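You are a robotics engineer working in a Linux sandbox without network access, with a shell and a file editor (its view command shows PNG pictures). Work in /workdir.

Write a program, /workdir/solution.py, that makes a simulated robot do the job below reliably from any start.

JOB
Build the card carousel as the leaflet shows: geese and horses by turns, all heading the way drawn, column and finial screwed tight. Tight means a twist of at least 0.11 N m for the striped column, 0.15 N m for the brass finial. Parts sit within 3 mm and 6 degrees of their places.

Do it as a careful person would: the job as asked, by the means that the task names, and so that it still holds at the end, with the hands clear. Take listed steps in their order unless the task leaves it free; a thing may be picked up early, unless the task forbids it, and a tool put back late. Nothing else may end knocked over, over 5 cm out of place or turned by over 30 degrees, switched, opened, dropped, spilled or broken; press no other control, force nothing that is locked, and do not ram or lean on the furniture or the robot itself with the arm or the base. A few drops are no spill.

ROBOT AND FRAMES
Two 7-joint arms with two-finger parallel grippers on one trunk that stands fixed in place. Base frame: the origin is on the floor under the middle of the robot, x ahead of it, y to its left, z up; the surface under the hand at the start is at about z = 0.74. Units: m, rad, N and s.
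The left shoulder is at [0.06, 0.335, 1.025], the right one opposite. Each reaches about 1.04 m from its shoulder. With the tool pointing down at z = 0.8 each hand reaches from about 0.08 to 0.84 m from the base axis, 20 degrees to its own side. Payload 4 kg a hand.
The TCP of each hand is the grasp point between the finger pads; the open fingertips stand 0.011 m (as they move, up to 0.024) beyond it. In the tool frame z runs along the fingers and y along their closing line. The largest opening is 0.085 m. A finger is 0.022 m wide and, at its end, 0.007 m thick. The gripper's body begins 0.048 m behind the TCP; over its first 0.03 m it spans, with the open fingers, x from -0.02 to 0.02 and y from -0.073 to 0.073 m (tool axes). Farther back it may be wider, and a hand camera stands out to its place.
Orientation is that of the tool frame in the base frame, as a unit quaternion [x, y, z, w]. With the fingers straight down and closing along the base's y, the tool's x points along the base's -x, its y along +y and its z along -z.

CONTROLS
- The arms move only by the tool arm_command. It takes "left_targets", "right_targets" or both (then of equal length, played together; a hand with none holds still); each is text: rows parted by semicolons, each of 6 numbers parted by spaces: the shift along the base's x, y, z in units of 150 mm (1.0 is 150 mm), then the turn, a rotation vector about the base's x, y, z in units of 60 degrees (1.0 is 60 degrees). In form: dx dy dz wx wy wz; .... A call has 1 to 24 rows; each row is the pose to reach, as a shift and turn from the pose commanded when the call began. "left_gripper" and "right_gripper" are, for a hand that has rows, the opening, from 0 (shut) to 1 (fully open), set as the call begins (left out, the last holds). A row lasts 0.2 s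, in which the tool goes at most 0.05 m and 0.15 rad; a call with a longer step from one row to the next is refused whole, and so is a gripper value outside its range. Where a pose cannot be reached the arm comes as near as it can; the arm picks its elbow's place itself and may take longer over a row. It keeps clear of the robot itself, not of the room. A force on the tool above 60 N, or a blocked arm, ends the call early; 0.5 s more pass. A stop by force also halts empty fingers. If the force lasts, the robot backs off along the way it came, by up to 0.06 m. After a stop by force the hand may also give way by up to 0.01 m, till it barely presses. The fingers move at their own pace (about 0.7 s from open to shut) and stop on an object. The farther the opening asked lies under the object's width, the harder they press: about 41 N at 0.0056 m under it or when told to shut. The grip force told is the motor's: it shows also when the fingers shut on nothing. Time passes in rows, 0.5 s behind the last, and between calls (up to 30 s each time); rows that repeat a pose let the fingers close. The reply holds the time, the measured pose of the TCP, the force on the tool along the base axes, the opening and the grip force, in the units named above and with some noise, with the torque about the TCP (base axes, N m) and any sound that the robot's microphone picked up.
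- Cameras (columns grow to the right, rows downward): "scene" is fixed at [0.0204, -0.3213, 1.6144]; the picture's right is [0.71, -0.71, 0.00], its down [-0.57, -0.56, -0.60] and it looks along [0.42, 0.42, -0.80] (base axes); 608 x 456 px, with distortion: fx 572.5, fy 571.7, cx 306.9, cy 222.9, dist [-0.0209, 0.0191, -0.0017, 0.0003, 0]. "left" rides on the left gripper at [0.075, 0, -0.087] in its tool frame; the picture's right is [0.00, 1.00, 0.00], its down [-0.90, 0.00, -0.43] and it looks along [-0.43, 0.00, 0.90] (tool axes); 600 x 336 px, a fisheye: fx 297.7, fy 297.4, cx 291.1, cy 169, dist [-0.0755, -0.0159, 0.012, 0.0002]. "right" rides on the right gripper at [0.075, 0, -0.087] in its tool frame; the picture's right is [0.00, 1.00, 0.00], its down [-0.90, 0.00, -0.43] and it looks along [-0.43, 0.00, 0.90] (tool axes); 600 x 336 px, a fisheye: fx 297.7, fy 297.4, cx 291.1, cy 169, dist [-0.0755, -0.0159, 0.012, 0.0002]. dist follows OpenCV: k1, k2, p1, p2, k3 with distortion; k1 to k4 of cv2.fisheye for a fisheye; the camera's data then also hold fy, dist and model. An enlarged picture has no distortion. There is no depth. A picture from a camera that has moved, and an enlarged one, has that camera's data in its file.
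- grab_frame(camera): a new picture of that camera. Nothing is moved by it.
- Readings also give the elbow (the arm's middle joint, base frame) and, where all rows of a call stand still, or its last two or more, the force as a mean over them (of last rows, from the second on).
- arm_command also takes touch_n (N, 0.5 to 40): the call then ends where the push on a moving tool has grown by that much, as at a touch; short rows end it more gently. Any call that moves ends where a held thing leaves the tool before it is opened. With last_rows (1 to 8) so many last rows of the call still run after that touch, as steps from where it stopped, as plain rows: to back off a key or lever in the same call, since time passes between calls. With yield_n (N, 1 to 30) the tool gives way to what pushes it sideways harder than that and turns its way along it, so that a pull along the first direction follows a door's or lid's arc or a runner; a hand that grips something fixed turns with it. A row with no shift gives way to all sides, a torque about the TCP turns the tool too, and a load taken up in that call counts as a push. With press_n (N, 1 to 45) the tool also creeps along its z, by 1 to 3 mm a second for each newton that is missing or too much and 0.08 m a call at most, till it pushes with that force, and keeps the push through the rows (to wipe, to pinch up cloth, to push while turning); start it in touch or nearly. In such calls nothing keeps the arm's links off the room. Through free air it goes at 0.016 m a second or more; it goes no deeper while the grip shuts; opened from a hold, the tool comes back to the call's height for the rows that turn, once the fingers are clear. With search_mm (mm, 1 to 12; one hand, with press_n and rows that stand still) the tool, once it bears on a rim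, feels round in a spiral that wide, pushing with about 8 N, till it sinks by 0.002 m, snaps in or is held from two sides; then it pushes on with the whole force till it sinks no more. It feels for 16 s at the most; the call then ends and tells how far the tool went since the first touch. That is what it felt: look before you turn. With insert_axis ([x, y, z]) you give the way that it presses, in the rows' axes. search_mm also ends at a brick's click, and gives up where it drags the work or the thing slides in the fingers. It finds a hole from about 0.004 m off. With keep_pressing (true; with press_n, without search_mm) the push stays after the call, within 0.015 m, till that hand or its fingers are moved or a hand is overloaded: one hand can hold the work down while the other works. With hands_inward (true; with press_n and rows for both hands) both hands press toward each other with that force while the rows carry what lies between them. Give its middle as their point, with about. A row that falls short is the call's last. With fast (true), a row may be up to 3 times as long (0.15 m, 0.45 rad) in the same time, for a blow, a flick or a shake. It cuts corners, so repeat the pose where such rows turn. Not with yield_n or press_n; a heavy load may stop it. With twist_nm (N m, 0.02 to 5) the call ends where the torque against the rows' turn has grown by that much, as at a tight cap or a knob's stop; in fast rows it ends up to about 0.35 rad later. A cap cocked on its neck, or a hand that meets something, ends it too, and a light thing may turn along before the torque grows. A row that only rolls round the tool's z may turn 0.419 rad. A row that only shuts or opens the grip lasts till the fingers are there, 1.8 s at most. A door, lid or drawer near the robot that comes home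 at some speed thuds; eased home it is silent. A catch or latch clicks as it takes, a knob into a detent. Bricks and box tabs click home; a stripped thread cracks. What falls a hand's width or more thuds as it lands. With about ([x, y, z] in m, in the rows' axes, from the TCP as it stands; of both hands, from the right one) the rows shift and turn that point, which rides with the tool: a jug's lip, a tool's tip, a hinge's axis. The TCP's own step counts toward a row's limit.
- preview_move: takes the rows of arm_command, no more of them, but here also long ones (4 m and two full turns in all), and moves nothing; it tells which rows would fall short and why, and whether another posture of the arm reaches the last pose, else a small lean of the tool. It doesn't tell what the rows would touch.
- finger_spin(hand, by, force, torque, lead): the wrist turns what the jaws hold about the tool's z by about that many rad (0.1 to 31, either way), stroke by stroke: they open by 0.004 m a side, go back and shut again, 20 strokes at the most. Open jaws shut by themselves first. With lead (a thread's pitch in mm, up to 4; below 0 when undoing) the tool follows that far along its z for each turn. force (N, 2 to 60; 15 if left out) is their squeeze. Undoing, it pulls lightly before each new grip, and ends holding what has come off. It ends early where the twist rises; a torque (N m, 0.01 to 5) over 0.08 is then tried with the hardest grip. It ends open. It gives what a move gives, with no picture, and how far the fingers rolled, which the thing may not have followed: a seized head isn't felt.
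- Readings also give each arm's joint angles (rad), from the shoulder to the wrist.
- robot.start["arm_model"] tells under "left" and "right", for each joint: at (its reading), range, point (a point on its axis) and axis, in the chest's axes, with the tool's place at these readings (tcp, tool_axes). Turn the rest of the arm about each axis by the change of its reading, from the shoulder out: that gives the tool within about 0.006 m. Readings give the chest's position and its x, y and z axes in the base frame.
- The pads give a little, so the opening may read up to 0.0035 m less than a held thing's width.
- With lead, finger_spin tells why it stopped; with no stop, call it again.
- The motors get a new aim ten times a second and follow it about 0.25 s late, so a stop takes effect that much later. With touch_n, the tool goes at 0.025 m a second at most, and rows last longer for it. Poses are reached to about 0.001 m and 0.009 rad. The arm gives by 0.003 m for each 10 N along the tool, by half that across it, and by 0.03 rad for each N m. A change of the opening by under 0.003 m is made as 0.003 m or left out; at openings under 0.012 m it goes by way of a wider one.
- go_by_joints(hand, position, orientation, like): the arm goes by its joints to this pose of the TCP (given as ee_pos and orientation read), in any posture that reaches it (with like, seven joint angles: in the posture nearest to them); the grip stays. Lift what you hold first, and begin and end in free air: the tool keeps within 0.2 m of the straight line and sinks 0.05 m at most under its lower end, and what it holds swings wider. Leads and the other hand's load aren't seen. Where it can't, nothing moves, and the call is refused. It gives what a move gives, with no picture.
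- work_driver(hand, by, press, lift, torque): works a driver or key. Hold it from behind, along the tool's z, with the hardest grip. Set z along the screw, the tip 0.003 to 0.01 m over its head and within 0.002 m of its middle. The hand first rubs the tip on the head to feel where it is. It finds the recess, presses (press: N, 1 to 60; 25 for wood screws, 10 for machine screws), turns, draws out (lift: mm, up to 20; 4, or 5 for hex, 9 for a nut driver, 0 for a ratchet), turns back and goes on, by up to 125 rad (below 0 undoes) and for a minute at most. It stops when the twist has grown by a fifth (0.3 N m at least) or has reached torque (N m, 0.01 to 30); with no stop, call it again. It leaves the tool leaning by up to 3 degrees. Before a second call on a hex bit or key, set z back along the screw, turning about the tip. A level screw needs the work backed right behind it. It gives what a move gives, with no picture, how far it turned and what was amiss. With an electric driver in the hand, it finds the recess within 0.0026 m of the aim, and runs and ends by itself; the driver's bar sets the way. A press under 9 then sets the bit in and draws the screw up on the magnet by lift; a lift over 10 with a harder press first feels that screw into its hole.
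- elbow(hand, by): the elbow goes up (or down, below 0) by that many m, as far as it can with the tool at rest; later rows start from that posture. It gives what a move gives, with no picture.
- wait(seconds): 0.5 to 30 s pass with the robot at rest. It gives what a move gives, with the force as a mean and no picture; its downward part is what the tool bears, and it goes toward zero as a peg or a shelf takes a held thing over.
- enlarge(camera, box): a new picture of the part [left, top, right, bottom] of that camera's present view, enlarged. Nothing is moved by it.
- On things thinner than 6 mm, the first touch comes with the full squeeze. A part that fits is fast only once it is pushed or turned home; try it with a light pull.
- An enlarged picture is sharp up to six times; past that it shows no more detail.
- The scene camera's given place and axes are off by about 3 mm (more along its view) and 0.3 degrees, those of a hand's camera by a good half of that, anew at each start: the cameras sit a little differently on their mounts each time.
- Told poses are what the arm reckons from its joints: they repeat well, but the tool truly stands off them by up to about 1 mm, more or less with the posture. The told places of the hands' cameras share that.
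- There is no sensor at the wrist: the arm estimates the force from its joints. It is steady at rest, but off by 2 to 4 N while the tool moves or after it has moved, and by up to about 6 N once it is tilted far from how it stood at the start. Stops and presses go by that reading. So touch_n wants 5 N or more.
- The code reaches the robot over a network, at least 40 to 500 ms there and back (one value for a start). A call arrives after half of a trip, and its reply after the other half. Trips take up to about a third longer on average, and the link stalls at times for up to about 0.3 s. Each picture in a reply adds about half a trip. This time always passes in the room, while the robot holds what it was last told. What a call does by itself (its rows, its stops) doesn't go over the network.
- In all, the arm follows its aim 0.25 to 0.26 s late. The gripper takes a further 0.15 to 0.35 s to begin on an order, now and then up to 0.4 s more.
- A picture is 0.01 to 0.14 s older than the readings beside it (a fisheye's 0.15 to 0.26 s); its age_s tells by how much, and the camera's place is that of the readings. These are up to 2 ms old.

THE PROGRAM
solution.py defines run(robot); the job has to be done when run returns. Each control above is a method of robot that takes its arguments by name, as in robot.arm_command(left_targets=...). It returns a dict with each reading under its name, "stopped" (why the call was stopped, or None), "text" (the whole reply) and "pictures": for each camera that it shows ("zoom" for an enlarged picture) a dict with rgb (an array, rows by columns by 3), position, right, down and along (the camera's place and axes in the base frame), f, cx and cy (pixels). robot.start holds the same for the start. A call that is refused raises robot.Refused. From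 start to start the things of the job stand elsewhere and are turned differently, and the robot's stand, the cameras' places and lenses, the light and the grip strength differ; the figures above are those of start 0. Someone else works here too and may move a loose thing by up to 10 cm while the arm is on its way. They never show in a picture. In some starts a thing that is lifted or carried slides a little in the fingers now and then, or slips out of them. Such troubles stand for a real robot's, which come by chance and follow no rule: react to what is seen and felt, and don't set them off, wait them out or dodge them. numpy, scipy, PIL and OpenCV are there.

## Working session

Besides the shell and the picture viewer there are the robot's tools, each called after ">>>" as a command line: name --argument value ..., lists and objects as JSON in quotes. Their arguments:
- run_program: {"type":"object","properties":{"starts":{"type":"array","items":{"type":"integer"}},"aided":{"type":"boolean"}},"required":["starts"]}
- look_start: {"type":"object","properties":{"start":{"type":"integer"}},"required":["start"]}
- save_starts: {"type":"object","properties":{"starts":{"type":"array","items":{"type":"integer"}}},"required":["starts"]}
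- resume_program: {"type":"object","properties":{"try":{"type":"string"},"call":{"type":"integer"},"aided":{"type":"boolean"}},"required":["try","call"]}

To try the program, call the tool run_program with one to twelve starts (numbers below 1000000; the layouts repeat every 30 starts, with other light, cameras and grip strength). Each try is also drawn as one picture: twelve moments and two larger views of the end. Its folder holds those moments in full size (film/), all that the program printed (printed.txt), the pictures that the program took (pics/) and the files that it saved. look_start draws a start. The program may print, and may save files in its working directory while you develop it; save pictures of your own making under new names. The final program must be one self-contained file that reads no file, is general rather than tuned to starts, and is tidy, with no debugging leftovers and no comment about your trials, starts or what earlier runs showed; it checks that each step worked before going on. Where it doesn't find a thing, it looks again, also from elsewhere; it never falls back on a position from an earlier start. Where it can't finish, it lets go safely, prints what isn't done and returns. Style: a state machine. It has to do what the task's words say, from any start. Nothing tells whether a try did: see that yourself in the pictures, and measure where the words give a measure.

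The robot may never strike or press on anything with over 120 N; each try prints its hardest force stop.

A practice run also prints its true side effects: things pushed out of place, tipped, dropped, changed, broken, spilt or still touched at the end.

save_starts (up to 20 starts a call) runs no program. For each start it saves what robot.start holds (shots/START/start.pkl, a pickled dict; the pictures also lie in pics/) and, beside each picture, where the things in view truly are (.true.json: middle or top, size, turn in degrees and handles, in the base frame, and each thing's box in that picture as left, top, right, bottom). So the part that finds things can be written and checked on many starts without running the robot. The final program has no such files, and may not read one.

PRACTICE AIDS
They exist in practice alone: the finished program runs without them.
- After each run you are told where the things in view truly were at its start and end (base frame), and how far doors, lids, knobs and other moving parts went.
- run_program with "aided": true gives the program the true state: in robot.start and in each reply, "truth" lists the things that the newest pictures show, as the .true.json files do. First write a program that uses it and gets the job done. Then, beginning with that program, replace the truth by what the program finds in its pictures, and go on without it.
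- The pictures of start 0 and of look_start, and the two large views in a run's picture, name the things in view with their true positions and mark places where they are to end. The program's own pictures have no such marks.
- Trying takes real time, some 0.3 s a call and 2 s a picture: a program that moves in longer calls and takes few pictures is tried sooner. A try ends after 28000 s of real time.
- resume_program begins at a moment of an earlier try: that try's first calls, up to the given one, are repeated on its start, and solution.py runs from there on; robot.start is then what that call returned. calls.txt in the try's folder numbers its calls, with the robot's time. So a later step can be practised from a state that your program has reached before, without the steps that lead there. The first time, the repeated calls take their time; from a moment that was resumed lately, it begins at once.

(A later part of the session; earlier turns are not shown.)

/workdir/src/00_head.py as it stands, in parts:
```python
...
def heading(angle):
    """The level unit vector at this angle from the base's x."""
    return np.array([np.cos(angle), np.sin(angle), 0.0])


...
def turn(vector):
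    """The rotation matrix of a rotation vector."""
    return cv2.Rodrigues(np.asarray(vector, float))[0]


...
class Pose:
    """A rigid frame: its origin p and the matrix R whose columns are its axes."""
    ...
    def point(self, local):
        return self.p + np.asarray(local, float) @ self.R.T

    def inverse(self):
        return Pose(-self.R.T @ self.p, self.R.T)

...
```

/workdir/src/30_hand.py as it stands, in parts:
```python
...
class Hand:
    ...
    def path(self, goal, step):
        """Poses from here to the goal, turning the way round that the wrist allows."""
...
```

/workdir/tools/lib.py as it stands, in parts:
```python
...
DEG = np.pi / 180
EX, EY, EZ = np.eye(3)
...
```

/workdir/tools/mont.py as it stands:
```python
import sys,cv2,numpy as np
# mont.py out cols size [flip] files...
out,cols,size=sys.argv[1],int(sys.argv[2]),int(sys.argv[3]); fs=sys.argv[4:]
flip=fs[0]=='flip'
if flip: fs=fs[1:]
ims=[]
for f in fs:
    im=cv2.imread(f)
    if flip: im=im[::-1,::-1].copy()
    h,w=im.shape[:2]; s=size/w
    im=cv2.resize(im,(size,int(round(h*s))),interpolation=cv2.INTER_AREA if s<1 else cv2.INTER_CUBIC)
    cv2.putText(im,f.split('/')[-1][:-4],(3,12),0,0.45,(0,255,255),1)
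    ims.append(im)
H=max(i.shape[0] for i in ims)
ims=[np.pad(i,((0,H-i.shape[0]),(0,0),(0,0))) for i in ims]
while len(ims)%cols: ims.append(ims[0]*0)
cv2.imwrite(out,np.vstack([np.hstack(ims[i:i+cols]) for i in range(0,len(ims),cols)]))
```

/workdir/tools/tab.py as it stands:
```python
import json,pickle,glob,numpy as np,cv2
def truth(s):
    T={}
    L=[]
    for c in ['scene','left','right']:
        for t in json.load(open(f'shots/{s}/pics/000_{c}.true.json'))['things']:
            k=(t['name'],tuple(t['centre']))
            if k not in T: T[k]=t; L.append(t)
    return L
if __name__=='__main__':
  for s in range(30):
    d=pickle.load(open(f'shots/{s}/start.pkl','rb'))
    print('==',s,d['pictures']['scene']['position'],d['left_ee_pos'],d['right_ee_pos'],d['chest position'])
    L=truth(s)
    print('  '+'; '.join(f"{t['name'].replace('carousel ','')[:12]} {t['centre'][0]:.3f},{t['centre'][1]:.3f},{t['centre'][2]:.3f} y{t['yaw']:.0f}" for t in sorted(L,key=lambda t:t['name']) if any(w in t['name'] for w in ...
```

>>> run_program --starts '[32,33,34,35,36,37,38,39,40,41,42,43]' --aided true

```text
start 32: the program ran to its end; ended at 38 s after 18 calls; force stops 0; side effects: none; picture: runs/016_start32/film.png
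truly, at the start (base frame, m): carousel base middle [0.473, -0.121, 0.78], turned -91.0 degrees; plastic washer middle [0.311, 0.017, 0.759], turned -91.0 degrees; carousel deck middle [0.336, 0.166, 0.762], turned -180.0 degrees; carousel goose middle [0.445, -0.276, 0.801], turned -91.0 degrees; carousel horse middle [0.444, -0.351, 0.801], turned -91.0 degrees; carousel goose middle [0.522, -0.427, 0.801], turned -91.0 degrees; carousel horse middle [0.525, -0.278, 0.801], turned -91.0 degrees; carousel goose middle [0.524, -0.352, 0.801], turned -91.0 degrees; carousel horse middle [0.443, -0.426, 0.801], turned -91.0 degrees; striped canopy middle [0.505, 0.143, 0.773], turned -91.0 degrees; pennant flag middle [0.334, -0.372, 0.777], turned -91.0 degrees; striped column middle [0.588, 0.019, 0.764], turned 12.0 degrees; brass finial middle [0.305, -0.3, 0.762], turned -158.0 degrees; carousel project board middle [0.418, -0.12, 0.751], turned -91.0 degrees; carousel leaflet middle [0.725, -0.13, 0.873], turned -90.0 degrees
truly, at the end (base frame, m): carousel base middle [0.473, -0.121, 0.78], turned -91.0 degrees; plastic washer middle [0.311, 0.017, 0.759], turned -91.0 degrees; carousel deck middle [0.336, 0.166, 0.762], turned -180.0 degrees; carousel goose middle [0.445, -0.276, 0.801], turned -91.0 degrees; carousel horse middle [0.444, -0.351, 0.801], turned -91.0 degrees; carousel goose middle [0.522, -0.427, 0.801], turned -91.0 degrees; carousel horse middle [0.525, -0.278, 0.801], turned -91.0 degrees; carousel goose middle [0.524, -0.352, 0.801], turned -91.0 degrees; carousel horse middle [0.443, -0.426, 0.801], turned -91.0 degrees; striped canopy middle [0.505, 0.143, 0.773], turned -91.0 degrees; pennant flag middle [0.334, -0.372, 0.777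], turned -91.0 degrees; striped column middle [0.588, 0.019, 0.764], turned 12.0 degrees; brass finial middle [0.305, -0.3, 0.762], turned -158.0 degrees; carousel project board middle [0.418, -0.12, 0.751], turned -91.0 degrees; carousel leaflet middle [0.725, -0.13, 0.873], turned -90.0 degrees

start 33: the program ran to its end; ended at 34 s after 18 calls; force stops 0; side effects: none; picture: runs/016_start33/film.png
truly, at the start (base frame, m): carousel base middle [0.461, 0.021, 0.78], turned -91.0 degrees; plastic washer middle [0.298, 0.159, 0.759], turned -91.0 degrees; carousel deck middle [0.297, 0.313, 0.762], turned -25.0 degrees; carousel goose middle [0.433, -0.134, 0.801], turned -91.0 degrees; carousel horse middle [0.431, -0.209, 0.801], turned -91.0 degrees; carousel goose middle [0.51, -0.285, 0.801], turned -91.0 degrees; carousel horse middle [0.513, -0.135, 0.801], turned -91.0 degrees; carousel goose middle [0.511, -0.21, 0.801], turned -91.0 degrees; carousel horse middle [0.43, -0.284, 0.801], turned -91.0 degrees; striped canopy middle [0.492, 0.285, 0.773], turned -91.0 degrees; pennant flag middle [0.321, -0.229, 0.777], turned -91.0 degrees; striped column middle [0.627, 0.178, 0.755], turned 6.0 degrees; brass finial middle [0.264, -0.11, 0.762], turned -123.0 degrees; carousel project board middle [0.406, 0.022, 0.751], turned -91.0 degrees; carousel leaflet middle [0.743, 0.095, 0.873], turned -88.0 degrees
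truly, at the end (base frame, m): carousel base middle [0.461, 0.021, 0.78], turned -91.0 degrees; plastic washer middle [0.298, 0.159, 0.759], turned -91.0 degrees; carousel deck middle [0.297, 0.313, 0.762], turned -25.0 degrees; carousel goose middle [0.433, -0.134, 0.801], turned -91.0 degrees; carousel horse middle [0.431, -0.209, 0.801], turned -91.0 degrees; carousel goose middle [0.51, -0.285, 0.801], turned -91.0 degrees; carousel horse middle [0.513, -0.135, 0.801], turned -91.0 degrees; carousel goose middle [0.511, -0.21, 0.801], turned -91.0 degrees; carousel horse middle [0.43, -0.284, 0.801], turned -91.0 degrees; striped canopy middle [0.492, 0.285, 0.773], turned -91.0 degrees; pennant flag middle [0.321, -0.229, 0.777], turned -91.0 degrees; striped column middle [0.627, 0.178, 0.755], turned 6.0 degrees; brass finial middle [0.264, -0.11, 0.762], turned -123.0 degrees; carousel leaflet middle [0.743, 0.095, 0.873], turned -88.0 degrees; carousel project board middle [0.406, 0.022, 0.751], turned -91.0 degrees

start 34: the program ran to its end; ended at 38 s after 19 calls; force stops 0; side effects: none; picture: runs/016_start34/film.png
truly, at the start (base frame, m): carousel base middle [0.461, -0.117, 0.78], turned -89.0 degrees; plastic washer middle [0.294, 0.015, 0.759], turned -89.0 degrees; carousel deck middle [0.322, 0.136, 0.762], turned -89.0 degrees; carousel goose middle [0.439, -0.272, 0.801], turned -89.0 degrees; carousel horse middle [0.441, -0.347, 0.801], turned -89.0 degrees; carousel goose middle [0.522, -0.421, 0.801], turned -89.0 degrees; carousel horse middle [0.519, -0.271, 0.801], turned -89.0 degrees; carousel goose middle [0.521, -0.346, 0.801], turned -89.0 degrees; carousel horse middle [0.442, -0.422, 0.801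], turned -89.0 degrees; striped canopy middle [0.483, 0.149, 0.773], turned -89.0 degrees; pennant flag middle [0.331, -0.372, 0.777], turned -89.0 degrees; striped column middle [0.602, 0.048, 0.756], turned 10.0 degrees; brass finial middle [0.388, -0.226, 0.762], turned 82.0 degrees; carousel leaflet middle [0.731, -0.112, 0.873], turned -89.0 degrees; carousel project board middle [0.406, -0.118, 0.751], turned -89.0 degrees; tree layer middle [0.526, -0.665, 0.799], turned -90.0 degrees
truly, at the end (base frame, m): carousel base middle [0.461, -0.117, 0.78], turned -89.0 degrees; plastic washer middle [0.294, 0.015, 0.759], turned -89.0 degrees; carousel deck middle [0.322, 0.136, 0.762], turned -89.0 degrees; carousel goose middle [0.439, -0.272, 0.801], turned -89.0 degrees; carousel horse middle [0.441, -0.347, 0.801], turned -89.0 degrees; carousel goose middle [0.522, -0.421, 0.801], turned -89.0 degrees; carousel horse middle [0.519, -0.271, 0.801], turned -89.0 degrees; carousel goose middle [0.521, -0.346, 0.801], turned -89.0 degrees; carousel horse middle [0.442, -0.422, 0.801], turned -89.0 degrees; striped canopy middle [0.483, 0.149, 0.773], turned -89.0 degrees; pennant flag middle [0.331, -0.372, 0.777], turned -89.0 degrees; striped column middle [0.602, 0.048, 0.756], turned 10.0 degrees; brass finial middle [0.388, -0.226, 0.762], turned 82.0 degrees; carousel project board middle [0.406, -0.118, 0.751], turned -89.0 degrees; carousel leaflet middle [0.731, -0.112, 0.873], turned -89.0 degrees

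start 35: the program ran to its end; ended at 34 s after 18 calls; force stops 0; side effects: none; picture: runs/016_start35/film.png
truly, at the start (base frame, m): carousel base middle [0.499, -0.036, 0.78], turned -92.0 degrees; plastic washer middle [0.338, 0.104, 0.759], turned -92.0 degrees; carousel deck middle [0.332, 0.234, 0.762], turned -161.0 degrees; carousel goose middle [0.469, -0.19, 0.801], turned -92.0 degrees; carousel horse middle [0.467, -0.265, 0.801], turned -92.0 degrees; carousel goose middle [0.545, -0.342, 0.801], turned -92.0 degrees; carousel horse middle [0.549, -0.193, 0.801], turned -92.0 degrees; carousel goose middle [0.547, -0.267, 0.801], turned -92.0 degrees; carousel horse middle [0.465, -0.34, 0.801], turned -92.0 degrees; striped canopy middle [0.573, 0.218, 0.773], turned 5.0 degrees; pennant flag middle [0.356, -0.284, 0.777], turned -92.0 degrees; striped column middle [0.665, 0.024, 0.755], turned 144.0 degrees; brass finial middle [0.41, -0.226, 0.762], turned -170.0 degrees; carousel project board middle [0.444, -0.034, 0.751], turned -92.0 degrees; carousel leaflet middle [0.803, -0.02, 0.873], turned -95.0 degrees
truly, at the end (base frame, m): carousel base middle [0.499, -0.036, 0.78], turned -92.0 degrees; plastic washer middle [0.338, 0.104, 0.759], turned -92.0 degrees; carousel deck middle [0.332, 0.234, 0.762], turned -161.0 degrees; carousel goose middle [0.469, -0.19, 0.801], turned -92.0 degrees; carousel horse middle [0.467, -0.265, 0.801], turned -92.0 degrees; carousel goose middle [0.545, -0.342, 0.801], turned -92.0 degrees; carousel horse middle [0.549, -0.193, 0.801], turned -92.0 degrees; carousel goose middle [0.547, -0.267, 0.801], turned -92.0 degrees; carousel horse middle [0.465, -0.34, 0.801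], turned -92.0 degrees; striped canopy middle [0.573, 0.218, 0.773], turned 5.0 degrees; pennant flag middle [0.356, -0.284, 0.777], turned -92.0 degrees; striped column middle [0.665, 0.024, 0.755], turned 144.0 degrees; brass finial middle [0.41, -0.226, 0.762], turned -170.0 degrees; carousel leaflet middle [0.803, -0.02, 0.873], turned -95.0 degrees; carousel project board middle [0.444, -0.034, 0.751], turned -92.0 degrees

start 36: the program ran to its end; ended at 39 s after 18 calls; force stops 0; side effects: none; picture: runs/016_start36/film.png
truly, at the start (base frame, m): carousel base middle [0.466, -0.059, 0.78], turned -91.0 degrees; plastic washer middle [0.303, 0.079, 0.759], turned -91.0 degrees; carousel deck middle [0.31, 0.235, 0.762], turned -55.0 degrees; carousel goose middle [0.438, -0.214, 0.801], turned -91.0 degrees; carousel horse middle [0.436, -0.289, 0.801], turned -91.0 degrees; carousel goose middle [0.515, -0.365, 0.801], turned -91.0 degrees; carousel horse middle [0.518, -0.215, 0.801], turned -91.0 degrees; carousel goose middle [0.516, -0.29, 0.801], turned -91.0 degrees; carousel horse middle [0.435, -0.364, 0.801], turned -91.0 degrees; striped canopy middle [0.51, 0.233, 0.773], turned 177.0 degrees; pennant flag middle [0.326, -0.309, 0.777], turned -91.0 degrees; striped column middle [0.594, -0.007, 0.757], turned 69.0 degrees; brass finial middle [0.396, -0.218, 0.762], turned 142.0 degrees; carousel leaflet middle [0.73, -0.03, 0.873], turned -86.0 degrees; scalloped mount middle [0.574, -0.615, 0.799], turned -90.0 degrees; tree layer middle [0.526, -0.615, 0.799], turned -90.0 degrees
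truly, at the end (base frame, m): carousel base middle [0.466, -0.059, 0.78], turned -91.0 degrees; plastic washer middle [0.303, 0.079, 0.759], turned -91.0 degrees; carousel deck middle [0.31, 0.235, 0.762], turned -55.0 degrees; carousel goose middle [0.438, -0.214, 0.801], turned -91.0 degrees; carousel horse middle [0.436, -0.289, 0.801], turned -91.0 degrees; carousel goose middle [0.515, -0.365, 0.801], turned -91.0 degrees; carousel horse middle [0.518, -0.215, 0.801], turned -91.0 degrees; carousel goose middle [0.516, -0.29, 0.801], turned -91.0 degrees; carousel horse middle [0.435, -0.364, 0.801], turned -91.0 degrees; striped canopy middle [0.51, 0.233, 0.773], turned 177.0 degrees; pennant flag middle [0.326, -0.309, 0.777], turned -91.0 degrees; striped column middle [0.594, -0.007, 0.757], turned 69.0 degrees; brass finial middle [0.396, -0.218, 0.762], turned 142.0 degrees; carousel project board middle [0.411, -0.058, 0.751], turned -91.0 degrees; carousel leaflet middle [0.73, -0.03, 0.873], turned -86.0 degrees

start 37: the program ran to its end; ended at 39 s after 19 calls; force stops 0; side effects: none; picture: runs/016_start37/film.png
truly, at the start (base frame, m): carousel base middle [0.555, -0.13, 0.78], turned -90.0 degrees; plastic washer middle [0.39, 0.005, 0.759], turned -90.0 degrees; carousel deck middle [0.42, 0.125, 0.762], turned -90.0 degrees; carousel goose middle [0.53, -0.285, 0.801], turned -90.0 degrees; carousel horse middle [0.53, -0.36, 0.801], turned -90.0 degrees; carousel goose middle [0.61, -0.435, 0.801], turned -90.0 degrees; carousel horse middle [0.61, -0.285, 0.801], turned -90.0 degrees; carousel goose middle [0.61, -0.36, 0.801], turned -90.0 degrees; carousel horse middle [0.53, -0.435, 0.801], turned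 -90.0 degrees; striped canopy middle [0.582, 0.135, 0.773], turned -90.0 degrees; pennant flag middle [0.42, -0.383, 0.777], turned -90.0 degrees; striped column middle [0.703, -0.034, 0.755], turned -30.0 degrees; brass finial middle [0.423, -0.329, 0.762], turned 105.0 degrees; carousel project board middle [0.5, -0.13, 0.751], turned -90.0 degrees; tree layer middle [0.626, -0.715, 0.799], turned -90.0 degrees; battery light bar middle [0.579, -0.715, 0.757], turned -90.0 degrees
truly, at the end (base frame, m): carousel base middle [0.555, -0.13, 0.78], turned -90.0 degrees; plastic washer middle [0.39, 0.005, 0.759], turned -90.0 degrees; carousel deck middle [0.42, 0.125, 0.762], turned -90.0 degrees; carousel goose middle [0.53, -0.285, 0.801], turned -90.0 degrees; carousel horse middle [0.53, -0.36, 0.801], turned -90.0 degrees; carousel goose middle [0.61, -0.435, 0.801], turned -90.0 degrees; carousel horse middle [0.61, -0.285, 0.801], turned -90.0 degrees; carousel goose middle [0.61, -0.36, 0.801], turned -90.0 degrees; carousel horse middle [0.53, -0.435, 0.801], turned -90.0 degrees; striped canopy middle [0.582, 0.135, 0.773], turned -90.0 degrees; pennant flag middle [0.42, -0.383, 0.777], turned -90.0 degrees; striped column middle [0.703, -0.034, 0.755], turned -30.0 degrees; brass finial middle [0.423, -0.329, 0.762], turned 105.0 degrees; carousel leaflet middle [0.835, -0.161, 0.873], turned -92.0 degrees; carousel project board middle [0.5, -0.13, 0.751], turned -90.0 degrees

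start 38: the program ran to its end; ended at 47 s after 19 calls; force stops 0; side effects: none; picture: runs/016_start38/film.png
truly, at the start (base frame, m): carousel base middle [0.523, -0.057, 0.78], turned -89.0 degrees; plastic washer middle [0.356, 0.076, 0.759], turned -89.0 degrees; carousel deck middle [0.384, 0.196, 0.762], turned -89.0 degrees; carousel goose middle [0.5, -0.212, 0.801], turned -89.0 degrees; carousel horse middle [0.501, -0.288, 0.801], turned -89.0 degrees; carousel goose middle [0.582, -0.361, 0.801], turned -89.0 degrees; carousel horse middle [0.58, -0.211, 0.801], turned -89.0 degrees; carousel goose middle [0.581, -0.286, 0.801], turned -89.0 degrees; carousel horse middle [0.502, -0.363, 0.801], turned -89.0 degrees; striped canopy middle [0.546, 0.208, 0.773], turned -89.0 degrees; pennant flag middle [0.391, -0.312, 0.777], turned -89.0 degrees; striped column middle [0.663, 0.121, 0.755], turned -72.0 degrees; brass finial middle [0.326, -0.12, 0.762], turned -165.0 degrees; carousel project board middle [0.468, -0.058, 0.751], turned -89.0 degrees; tree layer middle [0.576, -0.615, 0.799], turned -90.0 degrees; scalloped mount middle [0.623, -0.615, 0.799], turned -90.0 degrees
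truly, at the end (base frame, m): carousel base middle [0.523, -0.057, 0.78], turned -89.0 degrees; plastic washer middle [0.356, 0.076, 0.759], turned -89.0 degrees; carousel deck middle [0.384, 0.196, 0.762], turned -89.0 degrees; carousel goose middle [0.5, -0.212, 0.801], turned -89.0 degrees; carousel horse middle [0.501, -0.288, 0.801], turned -89.0 degrees; carousel goose middle [0.582, -0.361, 0.801], turned -89.0 degrees; carousel horse middle [0.58, -0.211, 0.801], turned -89.0 degrees; carousel goose middle [0.581, -0.286, 0.801], turned -89.0 degrees; carousel horse middle [0.502, -0.363, 0.801], turned -89.0 degrees; striped canopy middle [0.546, 0.208, 0.773], turned -89.0 degrees; pennant flag middle [0.391, -0.312, 0.777], turned -89.0 degrees; striped column middle [0.663, 0.121, 0.755], turned -72.0 degrees; brass finial middle [0.326, -0.12, 0.762], turned -165.0 degrees; carousel project board middle [0.468, -0.058, 0.751], turned -89.0 degrees; carousel leaflet middle [0.792, -0.053, 0.873], turned -89.0 degrees

start 39: the program ran to its end; ended at 36 s after 18 calls; force stops 0; side effects: none; picture: runs/016_start39/film.png
truly, at the start (base frame, m): carousel base middle [0.469, 0.021, 0.78], turned -88.0 degrees; plastic washer middle [0.3, 0.15, 0.759], turned -88.0 degrees; carousel deck middle [0.325, 0.271, 0.762], turned -88.0 degrees; carousel goose middle [0.45, -0.135, 0.801], turned -88.0 degrees; carousel horse middle [0.453, -0.21, 0.801], turned -88.0 degrees; carousel goose middle [0.535, -0.282, 0.801], turned -88.0 degrees; carousel horse middle [0.53, -0.133, 0.801], turned -88.0 degrees; carousel goose middle [0.533, -0.207, 0.801], turned -88.0 degrees; carousel horse middle [0.455, -0.285, 0.801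], turned -88.0 degrees; striped canopy middle [0.487, 0.286, 0.773], turned -88.0 degrees; pennant flag middle [0.344, -0.237, 0.777], turned -88.0 degrees; striped column middle [0.597, 0.062, 0.755], turned -30.0 degrees; brass finial middle [0.28, -0.157, 0.762], turned -167.0 degrees; tree layer middle [0.526, -0.565, 0.799], turned -90.0 degrees; carousel project board middle [0.414, 0.019, 0.751], turned -88.0 degrees; scalloped mount middle [0.574, -0.565, 0.799], turned -90.0 degrees
truly, at the end (base frame, m): carousel base middle [0.469, 0.021, 0.78], turned -88.0 degrees; plastic washer middle [0.3, 0.15, 0.759], turned -88.0 degrees; carousel deck middle [0.325, 0.271, 0.762], turned -88.0 degrees; carousel goose middle [0.45, -0.135, 0.801], turned -88.0 degrees; carousel horse middle [0.453, -0.21, 0.801], turned -88.0 degrees; carousel goose middle [0.535, -0.282, 0.801], turned -88.0 degrees; carousel horse middle [0.53, -0.133, 0.801], turned -88.0 degrees; carousel goose middle [0.533, -0.207, 0.801], turned -88.0 degrees; carousel horse middle [0.455, -0.285, 0.801], turned -88.0 degrees; striped canopy middle [0.487, 0.286, 0.773], turned -88.0 degrees; pennant flag middle [0.344, -0.237, 0.777], turned -88.0 degrees; striped column middle [0.597, 0.062, 0.755], turned -30.0 degrees; brass finial middle [0.28, -0.157, 0.762], turned -167.0 degrees; carousel project board middle [0.414, 0.019, 0.751], turned -88.0 degrees; carousel leaflet middle [0.739, 0.03, 0.873], turned -88.0 degrees

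start 40: the program ran to its end; ended at 41 s after 18 calls; force stops 0; side effects: none; picture: runs/016_start40/film.png
truly, at the start (base frame, m): carousel base middle [0.563, -0.078, 0.78], turned -94.0 degrees; plastic washer middle [0.407, 0.067, 0.759], turned -94.0 degrees; carousel deck middle [0.444, 0.185, 0.762], turned -94.0 degrees; carousel goose middle [0.528, -0.231, 0.801], turned -94.0 degrees; carousel horse middle [0.524, -0.306, 0.801], turned -94.0 degrees; carousel goose middle [0.599, -0.386, 0.801], turned -94.0 degrees; carousel horse middle [0.608, -0.236, 0.801], turned -94.0 degrees; carousel goose middle [0.604, -0.311, 0.801], turned -94.0 degrees; carousel horse middle [0.519, -0.381, 0.801], turned -94.0 degrees; striped canopy middle [0.607, 0.185, 0.773], turned -94.0 degrees; pennant flag middle [0.413, -0.322, 0.777], turned -94.0 degrees; striped column middle [0.685, 0.015, 0.764], turned 9.0 degrees; brass finial middle [0.407, -0.255, 0.762], turned -73.0 degrees; carousel project board middle [0.508, -0.075, 0.751], turned -94.0 degrees; carousel leaflet middle [0.832, -0.095, 0.873], turned -94.0 degrees
truly, at the end (base frame, m): carousel base middle [0.563, -0.078, 0.78], turned -94.0 degrees; plastic washer middle [0.407, 0.067, 0.759], turned -94.0 degrees; carousel deck middle [0.444, 0.185, 0.762], turned -94.0 degrees; carousel goose middle [0.528, -0.231, 0.801], turned -94.0 degrees; carousel horse middle [0.524, -0.306, 0.801], turned -94.0 degrees; carousel goose middle [0.599, -0.386, 0.801], turned -94.0 degrees; carousel horse middle [0.608, -0.236, 0.801], turned -94.0 degrees; carousel goose middle [0.604, -0.311, 0.801], turned -94.0 degrees; carousel horse middle [0.519, -0.381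, 0.801], turned -94.0 degrees; striped canopy middle [0.607, 0.185, 0.773], turned -94.0 degrees; pennant flag middle [0.413, -0.322, 0.777], turned -94.0 degrees; striped column middle [0.685, 0.015, 0.764], turned 9.0 degrees; brass finial middle [0.407, -0.255, 0.762], turned -73.0 degrees; carousel project board middle [0.508, -0.075, 0.751], turned -94.0 degrees; carousel leaflet middle [0.832, -0.095, 0.873], turned -94.0 degrees

start 41: the program ran to its end; ended at 48 s after 19 calls; force stops 0; side effects: none; picture: runs/016_start41/film.png
truly, at the start (base frame, m): carousel base middle [0.498, -0.065, 0.78], turned -92.0 degrees; plastic washer middle [0.336, 0.075, 0.759], turned -92.0 degrees; carousel deck middle [0.337, 0.212, 0.762], turned 113.0 degrees; carousel goose middle [0.468, -0.219, 0.801], turned -92.0 degrees; carousel horse middle [0.466, -0.294, 0.801], turned -92.0 degrees; carousel goose middle [0.544, -0.371, 0.801], turned -92.0 degrees; carousel horse middle [0.548, -0.221, 0.801], turned -92.0 degrees; carousel goose middle [0.546, -0.296, 0.801], turned -92.0 degrees; carousel horse middle [0.464, -0.369, 0.801], turned -92.0 degrees; striped canopy middle [0.563, 0.209, 0.773], turned -176.0 degrees; pennant flag middle [0.356, -0.313, 0.777], turned -92.0 degrees; striped column middle [0.701, 0.05, 0.755], turned 164.0 degrees; brass finial middle [0.326, -0.181, 0.762], turned 40.0 degrees; tree layer middle [0.576, -0.615, 0.799], turned -90.0 degrees; scalloped mount middle [0.624, -0.615, 0.799], turned -90.0 degrees; grass layer middle [0.675, -0.615, 0.799], turned -90.0 degrees
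truly, at the end (base frame, m): carousel base middle [0.498, -0.065, 0.78], turned -92.0 degrees; plastic washer middle [0.336, 0.075, 0.759], turned -92.0 degrees; carousel deck middle [0.337, 0.212, 0.762], turned 113.0 degrees; carousel goose middle [0.468, -0.219, 0.801], turned -92.0 degrees; carousel horse middle [0.466, -0.294, 0.801], turned -92.0 degrees; carousel goose middle [0.544, -0.371, 0.801], turned -92.0 degrees; carousel horse middle [0.548, -0.221, 0.801], turned -92.0 degrees; carousel goose middle [0.546, -0.296, 0.801], turned -92.0 degrees; carousel horse middle [0.464, -0.369, 0.801], turned -92.0 degrees; striped canopy middle [0.563, 0.209, 0.773], turned -176.0 degrees; pennant flag middle [0.356, -0.313, 0.777], turned -92.0 degrees; striped column middle [0.701, 0.05, 0.755], turned 164.0 degrees; brass finial middle [0.326, -0.181, 0.762], turned 40.0 degrees; carousel leaflet middle [0.813, -0.083, 0.873], turned -94.0 degrees; carousel project board middle [0.443, -0.063, 0.751], turned -92.0 degrees

start 42: the program ran to its end; ended at 38 s after 18 calls; force stops 0; side effects: none; picture: runs/016_start42/film.png
truly, at the start (base frame, m): carousel base middle [0.542, 0.017, 0.78], turned -90.0 degrees; plastic washer middle [0.378, 0.152, 0.759], turned -90.0 degrees; carousel deck middle [0.356, 0.289, 0.762], turned -73.0 degrees; carousel goose middle [0.517, -0.138, 0.801], turned -90.0 degrees; carousel horse middle [0.517, -0.213, 0.801], turned -90.0 degrees; carousel goose middle [0.597, -0.288, 0.801], turned -90.0 degrees; carousel horse middle [0.597, -0.139, 0.801], turned -90.0 degrees; carousel goose middle [0.597, -0.213, 0.801], turned -90.0 degrees; carousel horse middle [0.517, -0.288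, 0.801], turned -90.0 degrees; striped canopy middle [0.57, 0.282, 0.773], turned -90.0 degrees; pennant flag middle [0.407, -0.236, 0.777], turned -90.0 degrees; striped column middle [0.703, 0.125, 0.755], turned 152.0 degrees; brass finial middle [0.355, -0.06, 0.762], turned 179.0 degrees; carousel project board middle [0.487, 0.017, 0.751], turned -90.0 degrees
truly, at the end (base frame, m): carousel base middle [0.542, 0.017, 0.78], turned -90.0 degrees; plastic washer middle [0.378, 0.152, 0.759], turned -90.0 degrees; carousel deck middle [0.356, 0.289, 0.762], turned -73.0 degrees; carousel goose middle [0.517, -0.138, 0.801], turned -90.0 degrees; carousel horse middle [0.517, -0.213, 0.801], turned -90.0 degrees; carousel goose middle [0.597, -0.288, 0.801], turned -90.0 degrees; carousel horse middle [0.597, -0.139, 0.801], turned -90.0 degrees; carousel goose middle [0.597, -0.213, 0.801], turned -90.0 degrees; carousel horse middle [0.517, -0.288, 0.801], turned -90.0 degrees; striped canopy middle [0.57, 0.282, 0.773], turned -90.0 degrees; pennant flag middle [0.407, -0.236, 0.777], turned -90.0 degrees; striped column middle [0.703, 0.125, 0.755], turned 152.0 degrees; brass finial middle [0.355, -0.06, 0.762], turned 179.0 degrees; carousel leaflet middle [0.862, -0.008, 0.873], turned -82.0 degrees; carousel project board middle [0.487, 0.017, 0.751], turned -90.0 degrees

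start 43: the program ran to its end; ended at 36 s after 18 calls; force stops 0; side effects: none; picture: runs/016_start43/film.png
truly, at the start (base frame, m): carousel base middle [0.467, -0.12, 0.78], turned -90.0 degrees; plastic washer middle [0.302, 0.016, 0.759], turned -90.0 degrees; carousel deck middle [0.289, 0.139, 0.762], turned -161.0 degrees; carousel goose middle [0.441, -0.274, 0.801], turned -90.0 degrees; carousel horse middle [0.441, -0.35, 0.801], turned -90.0 degrees; carousel goose middle [0.521, -0.425, 0.801], turned -90.0 degrees; carousel horse middle [0.521, -0.275, 0.801], turned -90.0 degrees; carousel goose middle [0.521, -0.35, 0.801], turned -90.0 degrees; carousel horse middle [0.441, -0.425, 0.801], turned -90.0 degrees; striped canopy middle [0.495, 0.145, 0.773], turned -90.0 degrees; pennant flag middle [0.331, -0.372, 0.777], turned -90.0 degrees; striped column middle [0.507, 0.015, 0.814], turned -90.0 degrees; brass finial middle [0.325, -0.162, 0.762], turned 128.0 degrees; carousel project board middle [0.412, -0.119, 0.751], turned -90.0 degrees; carousel leaflet middle [0.757, -0.12, 0.873], turned -88.0 degrees
truly, at the end (base frame, m): carousel base middle [0.467, -0.12, 0.78], turned -90.0 degrees; plastic washer middle [0.302, 0.016, 0.759], turned -90.0 degrees; carousel deck middle [0.289, 0.139, 0.762], turned -161.0 degrees; carousel goose middle [0.441, -0.274, 0.801], turned -90.0 degrees; carousel horse middle [0.441, -0.35, 0.801], turned -90.0 degrees; carousel goose middle [0.521, -0.425, 0.801], turned -90.0 degrees; carousel horse middle [0.521, -0.275, 0.801], turned -90.0 degrees; carousel goose middle [0.521, -0.35, 0.801], turned -90.0 degrees; carousel horse middle [0.441, -0.425, 0.801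], turned -90.0 degrees; striped canopy middle [0.495, 0.145, 0.773], turned -90.0 degrees; pennant flag middle [0.331, -0.372, 0.777], turned -90.0 degrees; striped column middle [0.507, 0.015, 0.814], turned -90.0 degrees; brass finial middle [0.325, -0.162, 0.762], turned 128.0 degrees; carousel leaflet middle [0.757, -0.12, 0.873], turned -88.0 degrees; carousel project board middle [0.412, -0.119, 0.751], turned -90.0 degrees
```

```bash
cd /workdir
python3 - <<'E'
import pickle,glob,cv2,numpy as np
fs=sorted(glob.glob('runs/01[56]_*/survey.pkl'))
rows=[]
for f in [fs[i] for i in (0,2,5,7)]:
    o=pickle.load(open(f,'rb'))
    rows.append(np.hstack([o[i]['pic']['rgb'][...,::-1] for i in (0,1,4)]))
cv2.imwrite('out/m.png',np.vstack(rows))
print({k:(v if k!='rgb' else v.shape) for k,v in o[0]['pic'].items()})
E
python3 tools/mont.py out/m2.png 5 380 flip runs/01[56]_*/leaflet.png
```

```text
{'position': array([0.3613, 0.2401, 1.1198]), 'right': array([-0.2579, -0.9662,  0.0016]), 'down': array([-0.9661,  0.2579,  0.0112]), 'along': array([-0.0112,  0.0014, -0.9999]), 'f': 297.7, 'cx': 291.1, 'cy': 169.0, 'fy': 297.4, 'dist': array([-0.0755, -0.0159,  0.012 ,  0.0002]), 'model': 'fisheye', 'age_s': 0.258, 'rgb': (336, 600, 3)}
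```

View /workdir/out/m.png

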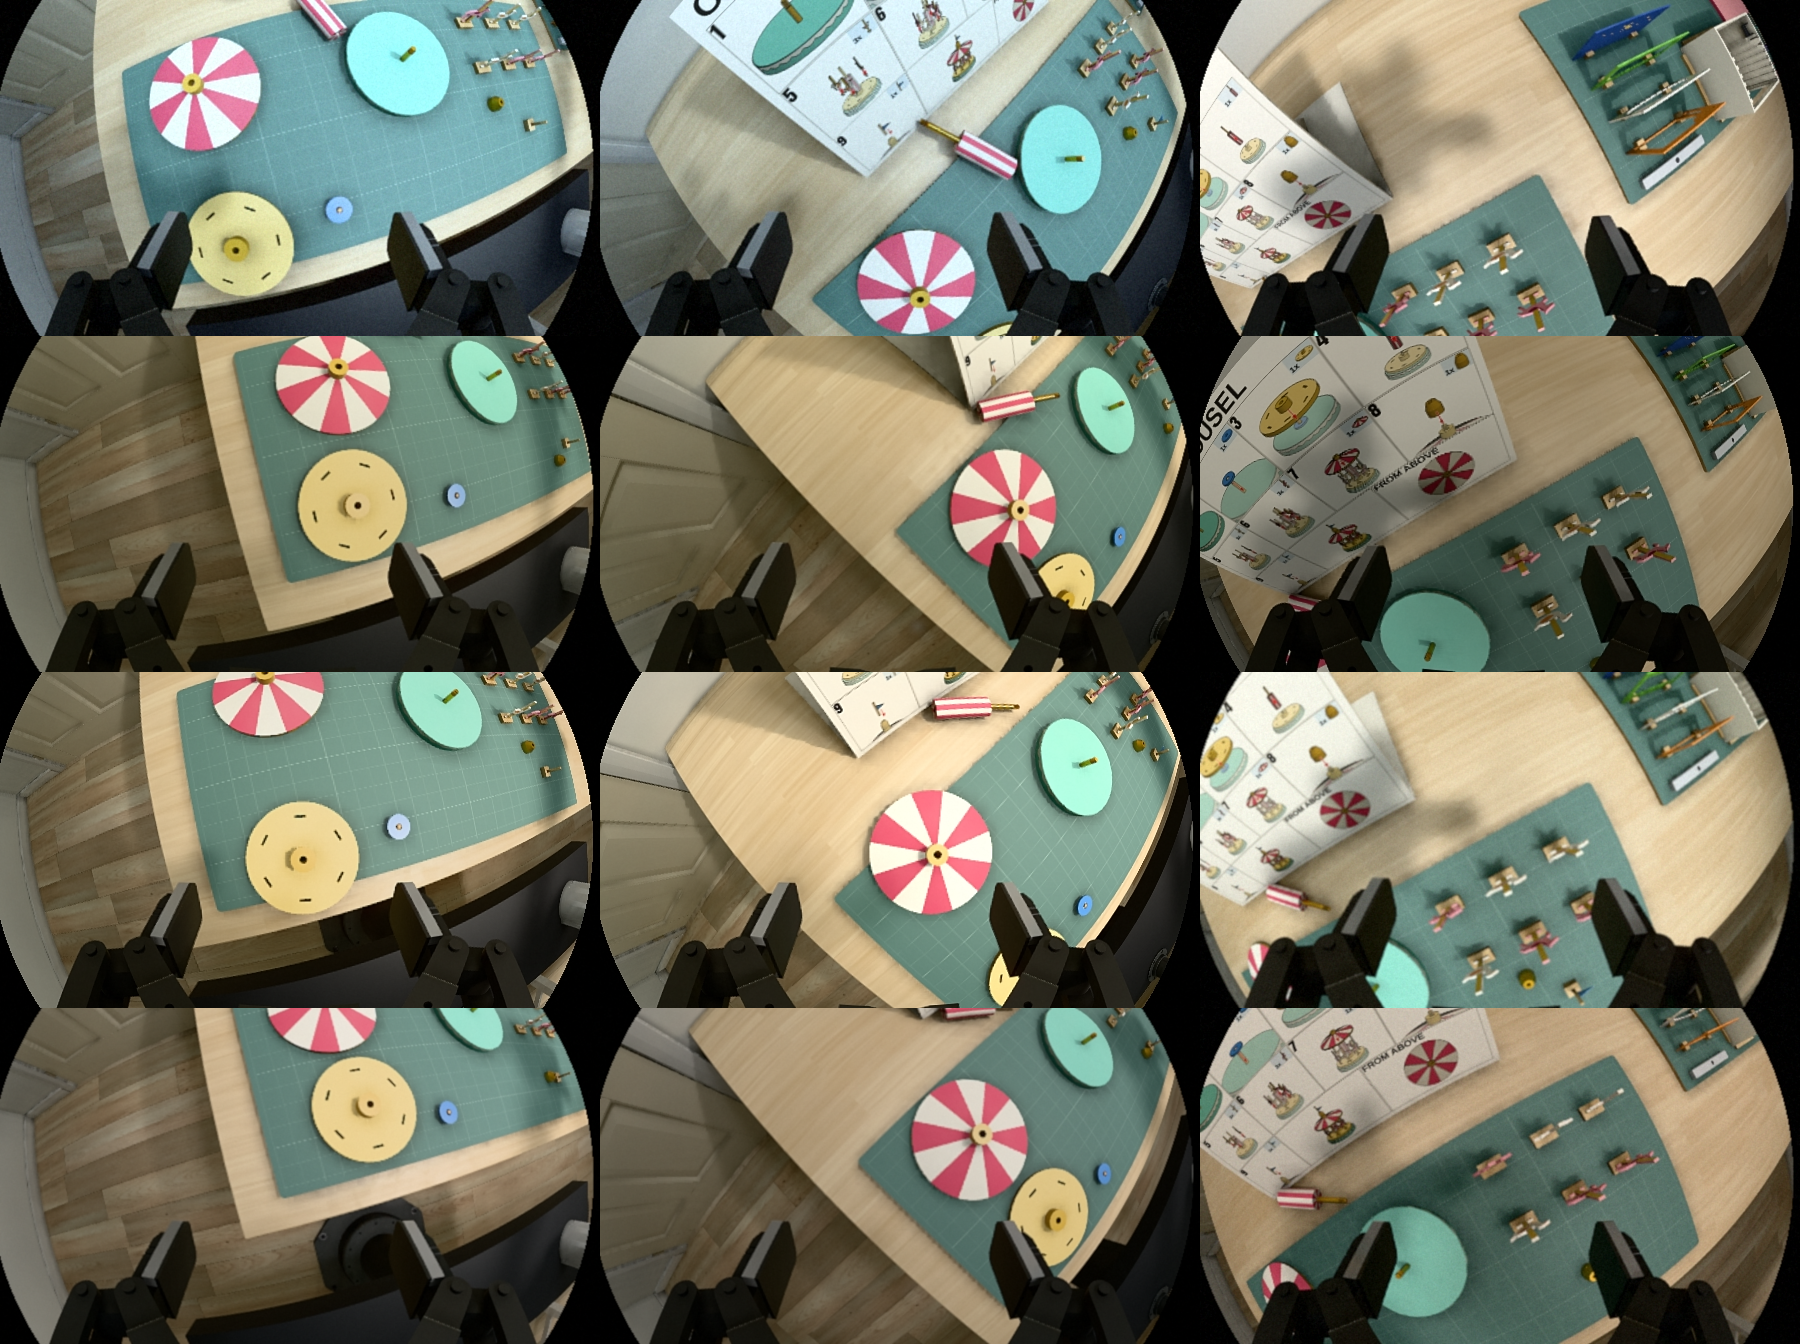

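View /workdir/out/m2.png

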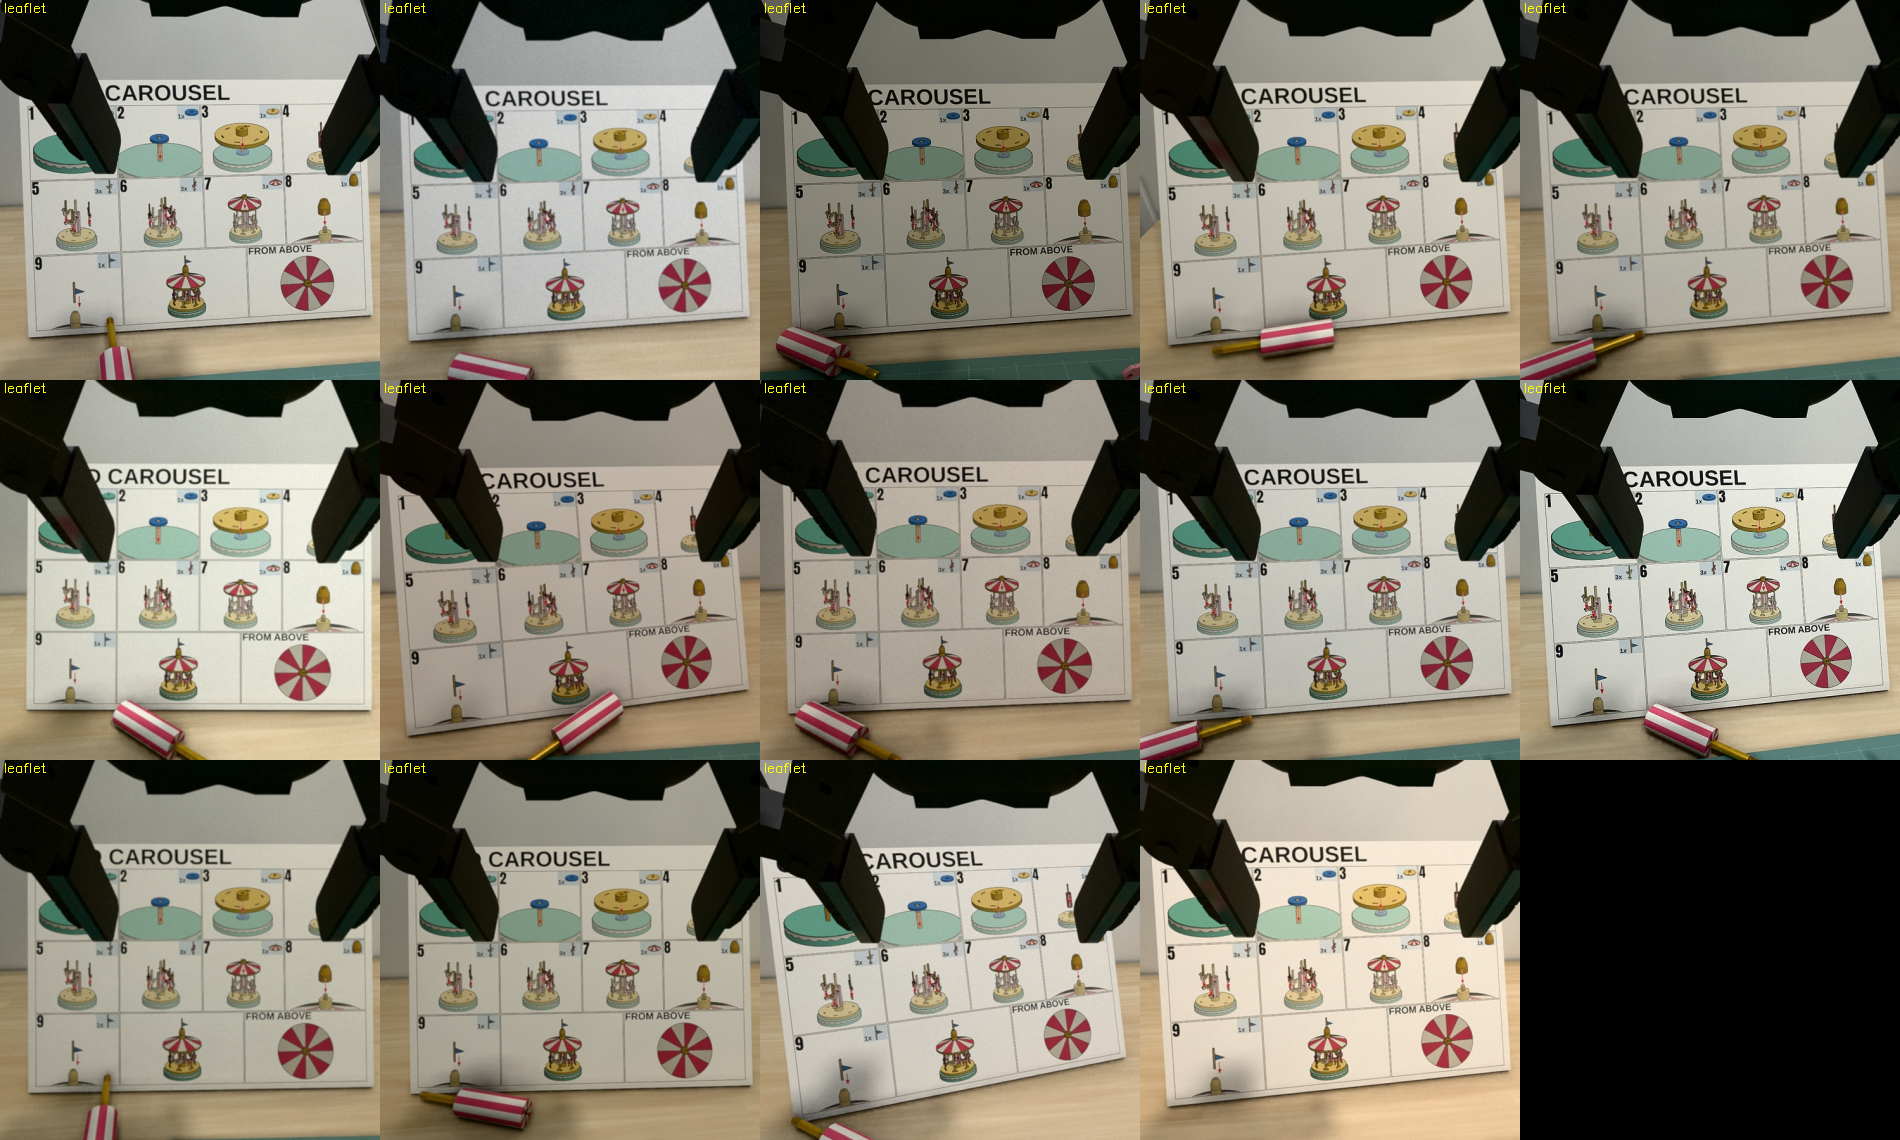

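```bash
cd /workdir && python3 - <<'E'
import sys; sys.path.insert(0,'tools')
from xp import *
from tab import truth
import glob
for s in range(30):
    T={t['name'].split()[-1]:t for t in truth(s)}
    if 'leaflet' not in T or 'column' not in T: print(s,'missing'); continue
    l,c,b=T['leaflet'],T['column'],T['base']
    P=Pose(l['centre'],turn((l['yaw']+90)*DEG*EZ)); 
    if c['tilt']<45: continue
    ax=heading((c['yaw']+90)*DEG)
    C=np.array(c['centre']); loc=P.inverse().point(C); a=P.R.T@ax
    # sign of axis unknown: print both
    print(s,'col rel foot x %.0f y %.0f'%((loc[0]+0.0965)*1000,loc[1]*1000),'yaw',c['yaw'],'tilt',c['tilt'],'axis.x %.2f'%a[0],'z',c['centre'][2],'rel base',(C-b['centre'])[:2]*1000, 'base',b['centre'][:2])
# leaflet comparison
fs=sorted(glob.glob('runs/01[56]_*/leaflet.png')); ref=cv2.imread(fs[9])[::-1,::-1]; g0=cv2.cvtColor(ref,cv2.COLOR_BGR2GRAY)
sift=cv2.SIFT_create(); k0,d0=sift.detectAndCompute(g0,None); outs=[]
for f in fs:
    im=cv2.imread(f)[::-1,::-1].copy(); k,d=sift.detectAndCompute(cv2.cvtColor(im,cv2.COLOR_BGR2GRAY),None)
    m=[a for a,b in cv2.BFMatcher().knnMatch(d,d0,2) if a.distance<.75*b.distance]
    H,_=cv2.findHomography(np.float32([k[a.queryIdx].pt for a in m]),np.float32([k0[a.trainIdx].pt for a in m]),cv2.RANSAC,1.5)
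    w=cv2.warpPerspective(im,np.diag([2,2,1.])@H,(1200,1200),flags=cv2.INTER_CUBIC)[590:800,170:560]
    outs.append((w*(220/np.percentile(w,90))).clip(0,255).astype(np.uint8))
outs.append(outs[0]*0)
cv2.imwrite('out/m.png',np.vstack([np.hstack(outs[i:i+5]) for i in (0,5,10)]))
E
```

```text
0 col rel foot x -58 y 95 yaw 20.0 tilt 90 axis.x -0.34 z 0.764 rel base [115.  94.] base [0.456, 0.062]
1 missing
2 col rel foot x -41 y 149 yaw 12.0 tilt 82 axis.x -0.21 z 0.764 rel base [115. 141.] base [0.473, -0.122]
3 col rel foot x -17 y 87 yaw 6.0 tilt 90 axis.x -0.07 z 0.755 rel base [166. 158.] base [0.461, 0.021]
4 missing
5 col rel foot x -45 y 32 yaw 144.0 tilt 90 axis.x -0.52 z 0.755 rel base [166.  60.] base [0.499, -0.036]
6 col rel foot x -38 y 32 yaw 69.0 tilt 94 axis.x -0.91 z 0.757 rel base [128.  52.] base [0.466, -0.059]
7 missing
8 col rel foot x -29 y 177 yaw -72.0 tilt 90 axis.x 0.96 z 0.755 rel base [140. 179.] base [0.523, -0.057]
9 col rel foot x -44 y 37 yaw -30.0 tilt 90 axis.x 0.53 z 0.755 rel base [128.  41.] base [0.469, 0.021]
10 col rel foot x -58 y 99 yaw 9.0 tilt 90 axis.x -0.22 z 0.764 rel base [122.  93.] base [0.563, -0.078]
11 missing
12 col rel foot x -42 y 155 yaw 152.0 tilt 90 axis.x -0.59 z 0.755 rel base [161. 108.] base [0.542, 0.017]
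14 missing
15 col rel foot x -20 y 28 yaw 164.0 tilt 90 axis.x -0.12 z 0.755 rel base [204.   7.] base [0.504, -0.024]
16 col rel foot x -68 y 240 yaw -99.0 tilt 90 axis.x 0.97 z 0.755 rel base [131. 211.] base [0.503, -0.03]
17 col rel foot x -29 y 27 yaw 148.0 tilt 90 axis.x -0.44 z 0.755 rel base [191.  55.] base [0.453, -0.088]
18 col rel foot x -45 y 149 yaw 97.0 tilt 95 axis.x -0.99 z 0.762 rel base [128. 148.] base [0.431, 0.073]
19 missing
20 col rel foot x -45 y 25 yaw 37.0 tilt 90 axis.x -0.56 z 0.755 rel base [144. 140.] base [0.498, 0.025]
21 col rel foot x -49 y 81 yaw 148.0 tilt 90 axis.x -0.47 z 0.755 rel base [132.  87.] base [0.505, -0.041]
22 missing
23 col rel foot x -41 y 48 yaw -16.0 tilt 90 axis.x 0.19 z 0.755 rel base [165. 100.] base [0.499, -0.03]
24 col rel foot x -49 y 113 yaw 142.0 tilt 90 axis.x -0.57 z 0.755 rel base [132. 127.] base [0.514, -0.046]
25 missing
26 missing
27 col rel foot x -34 y 18 yaw -165.0 tilt 90 axis.x 0.29 z 0.755 rel base [171.  39.] base [0.507, 0.015]
28 missing
29 missing
```

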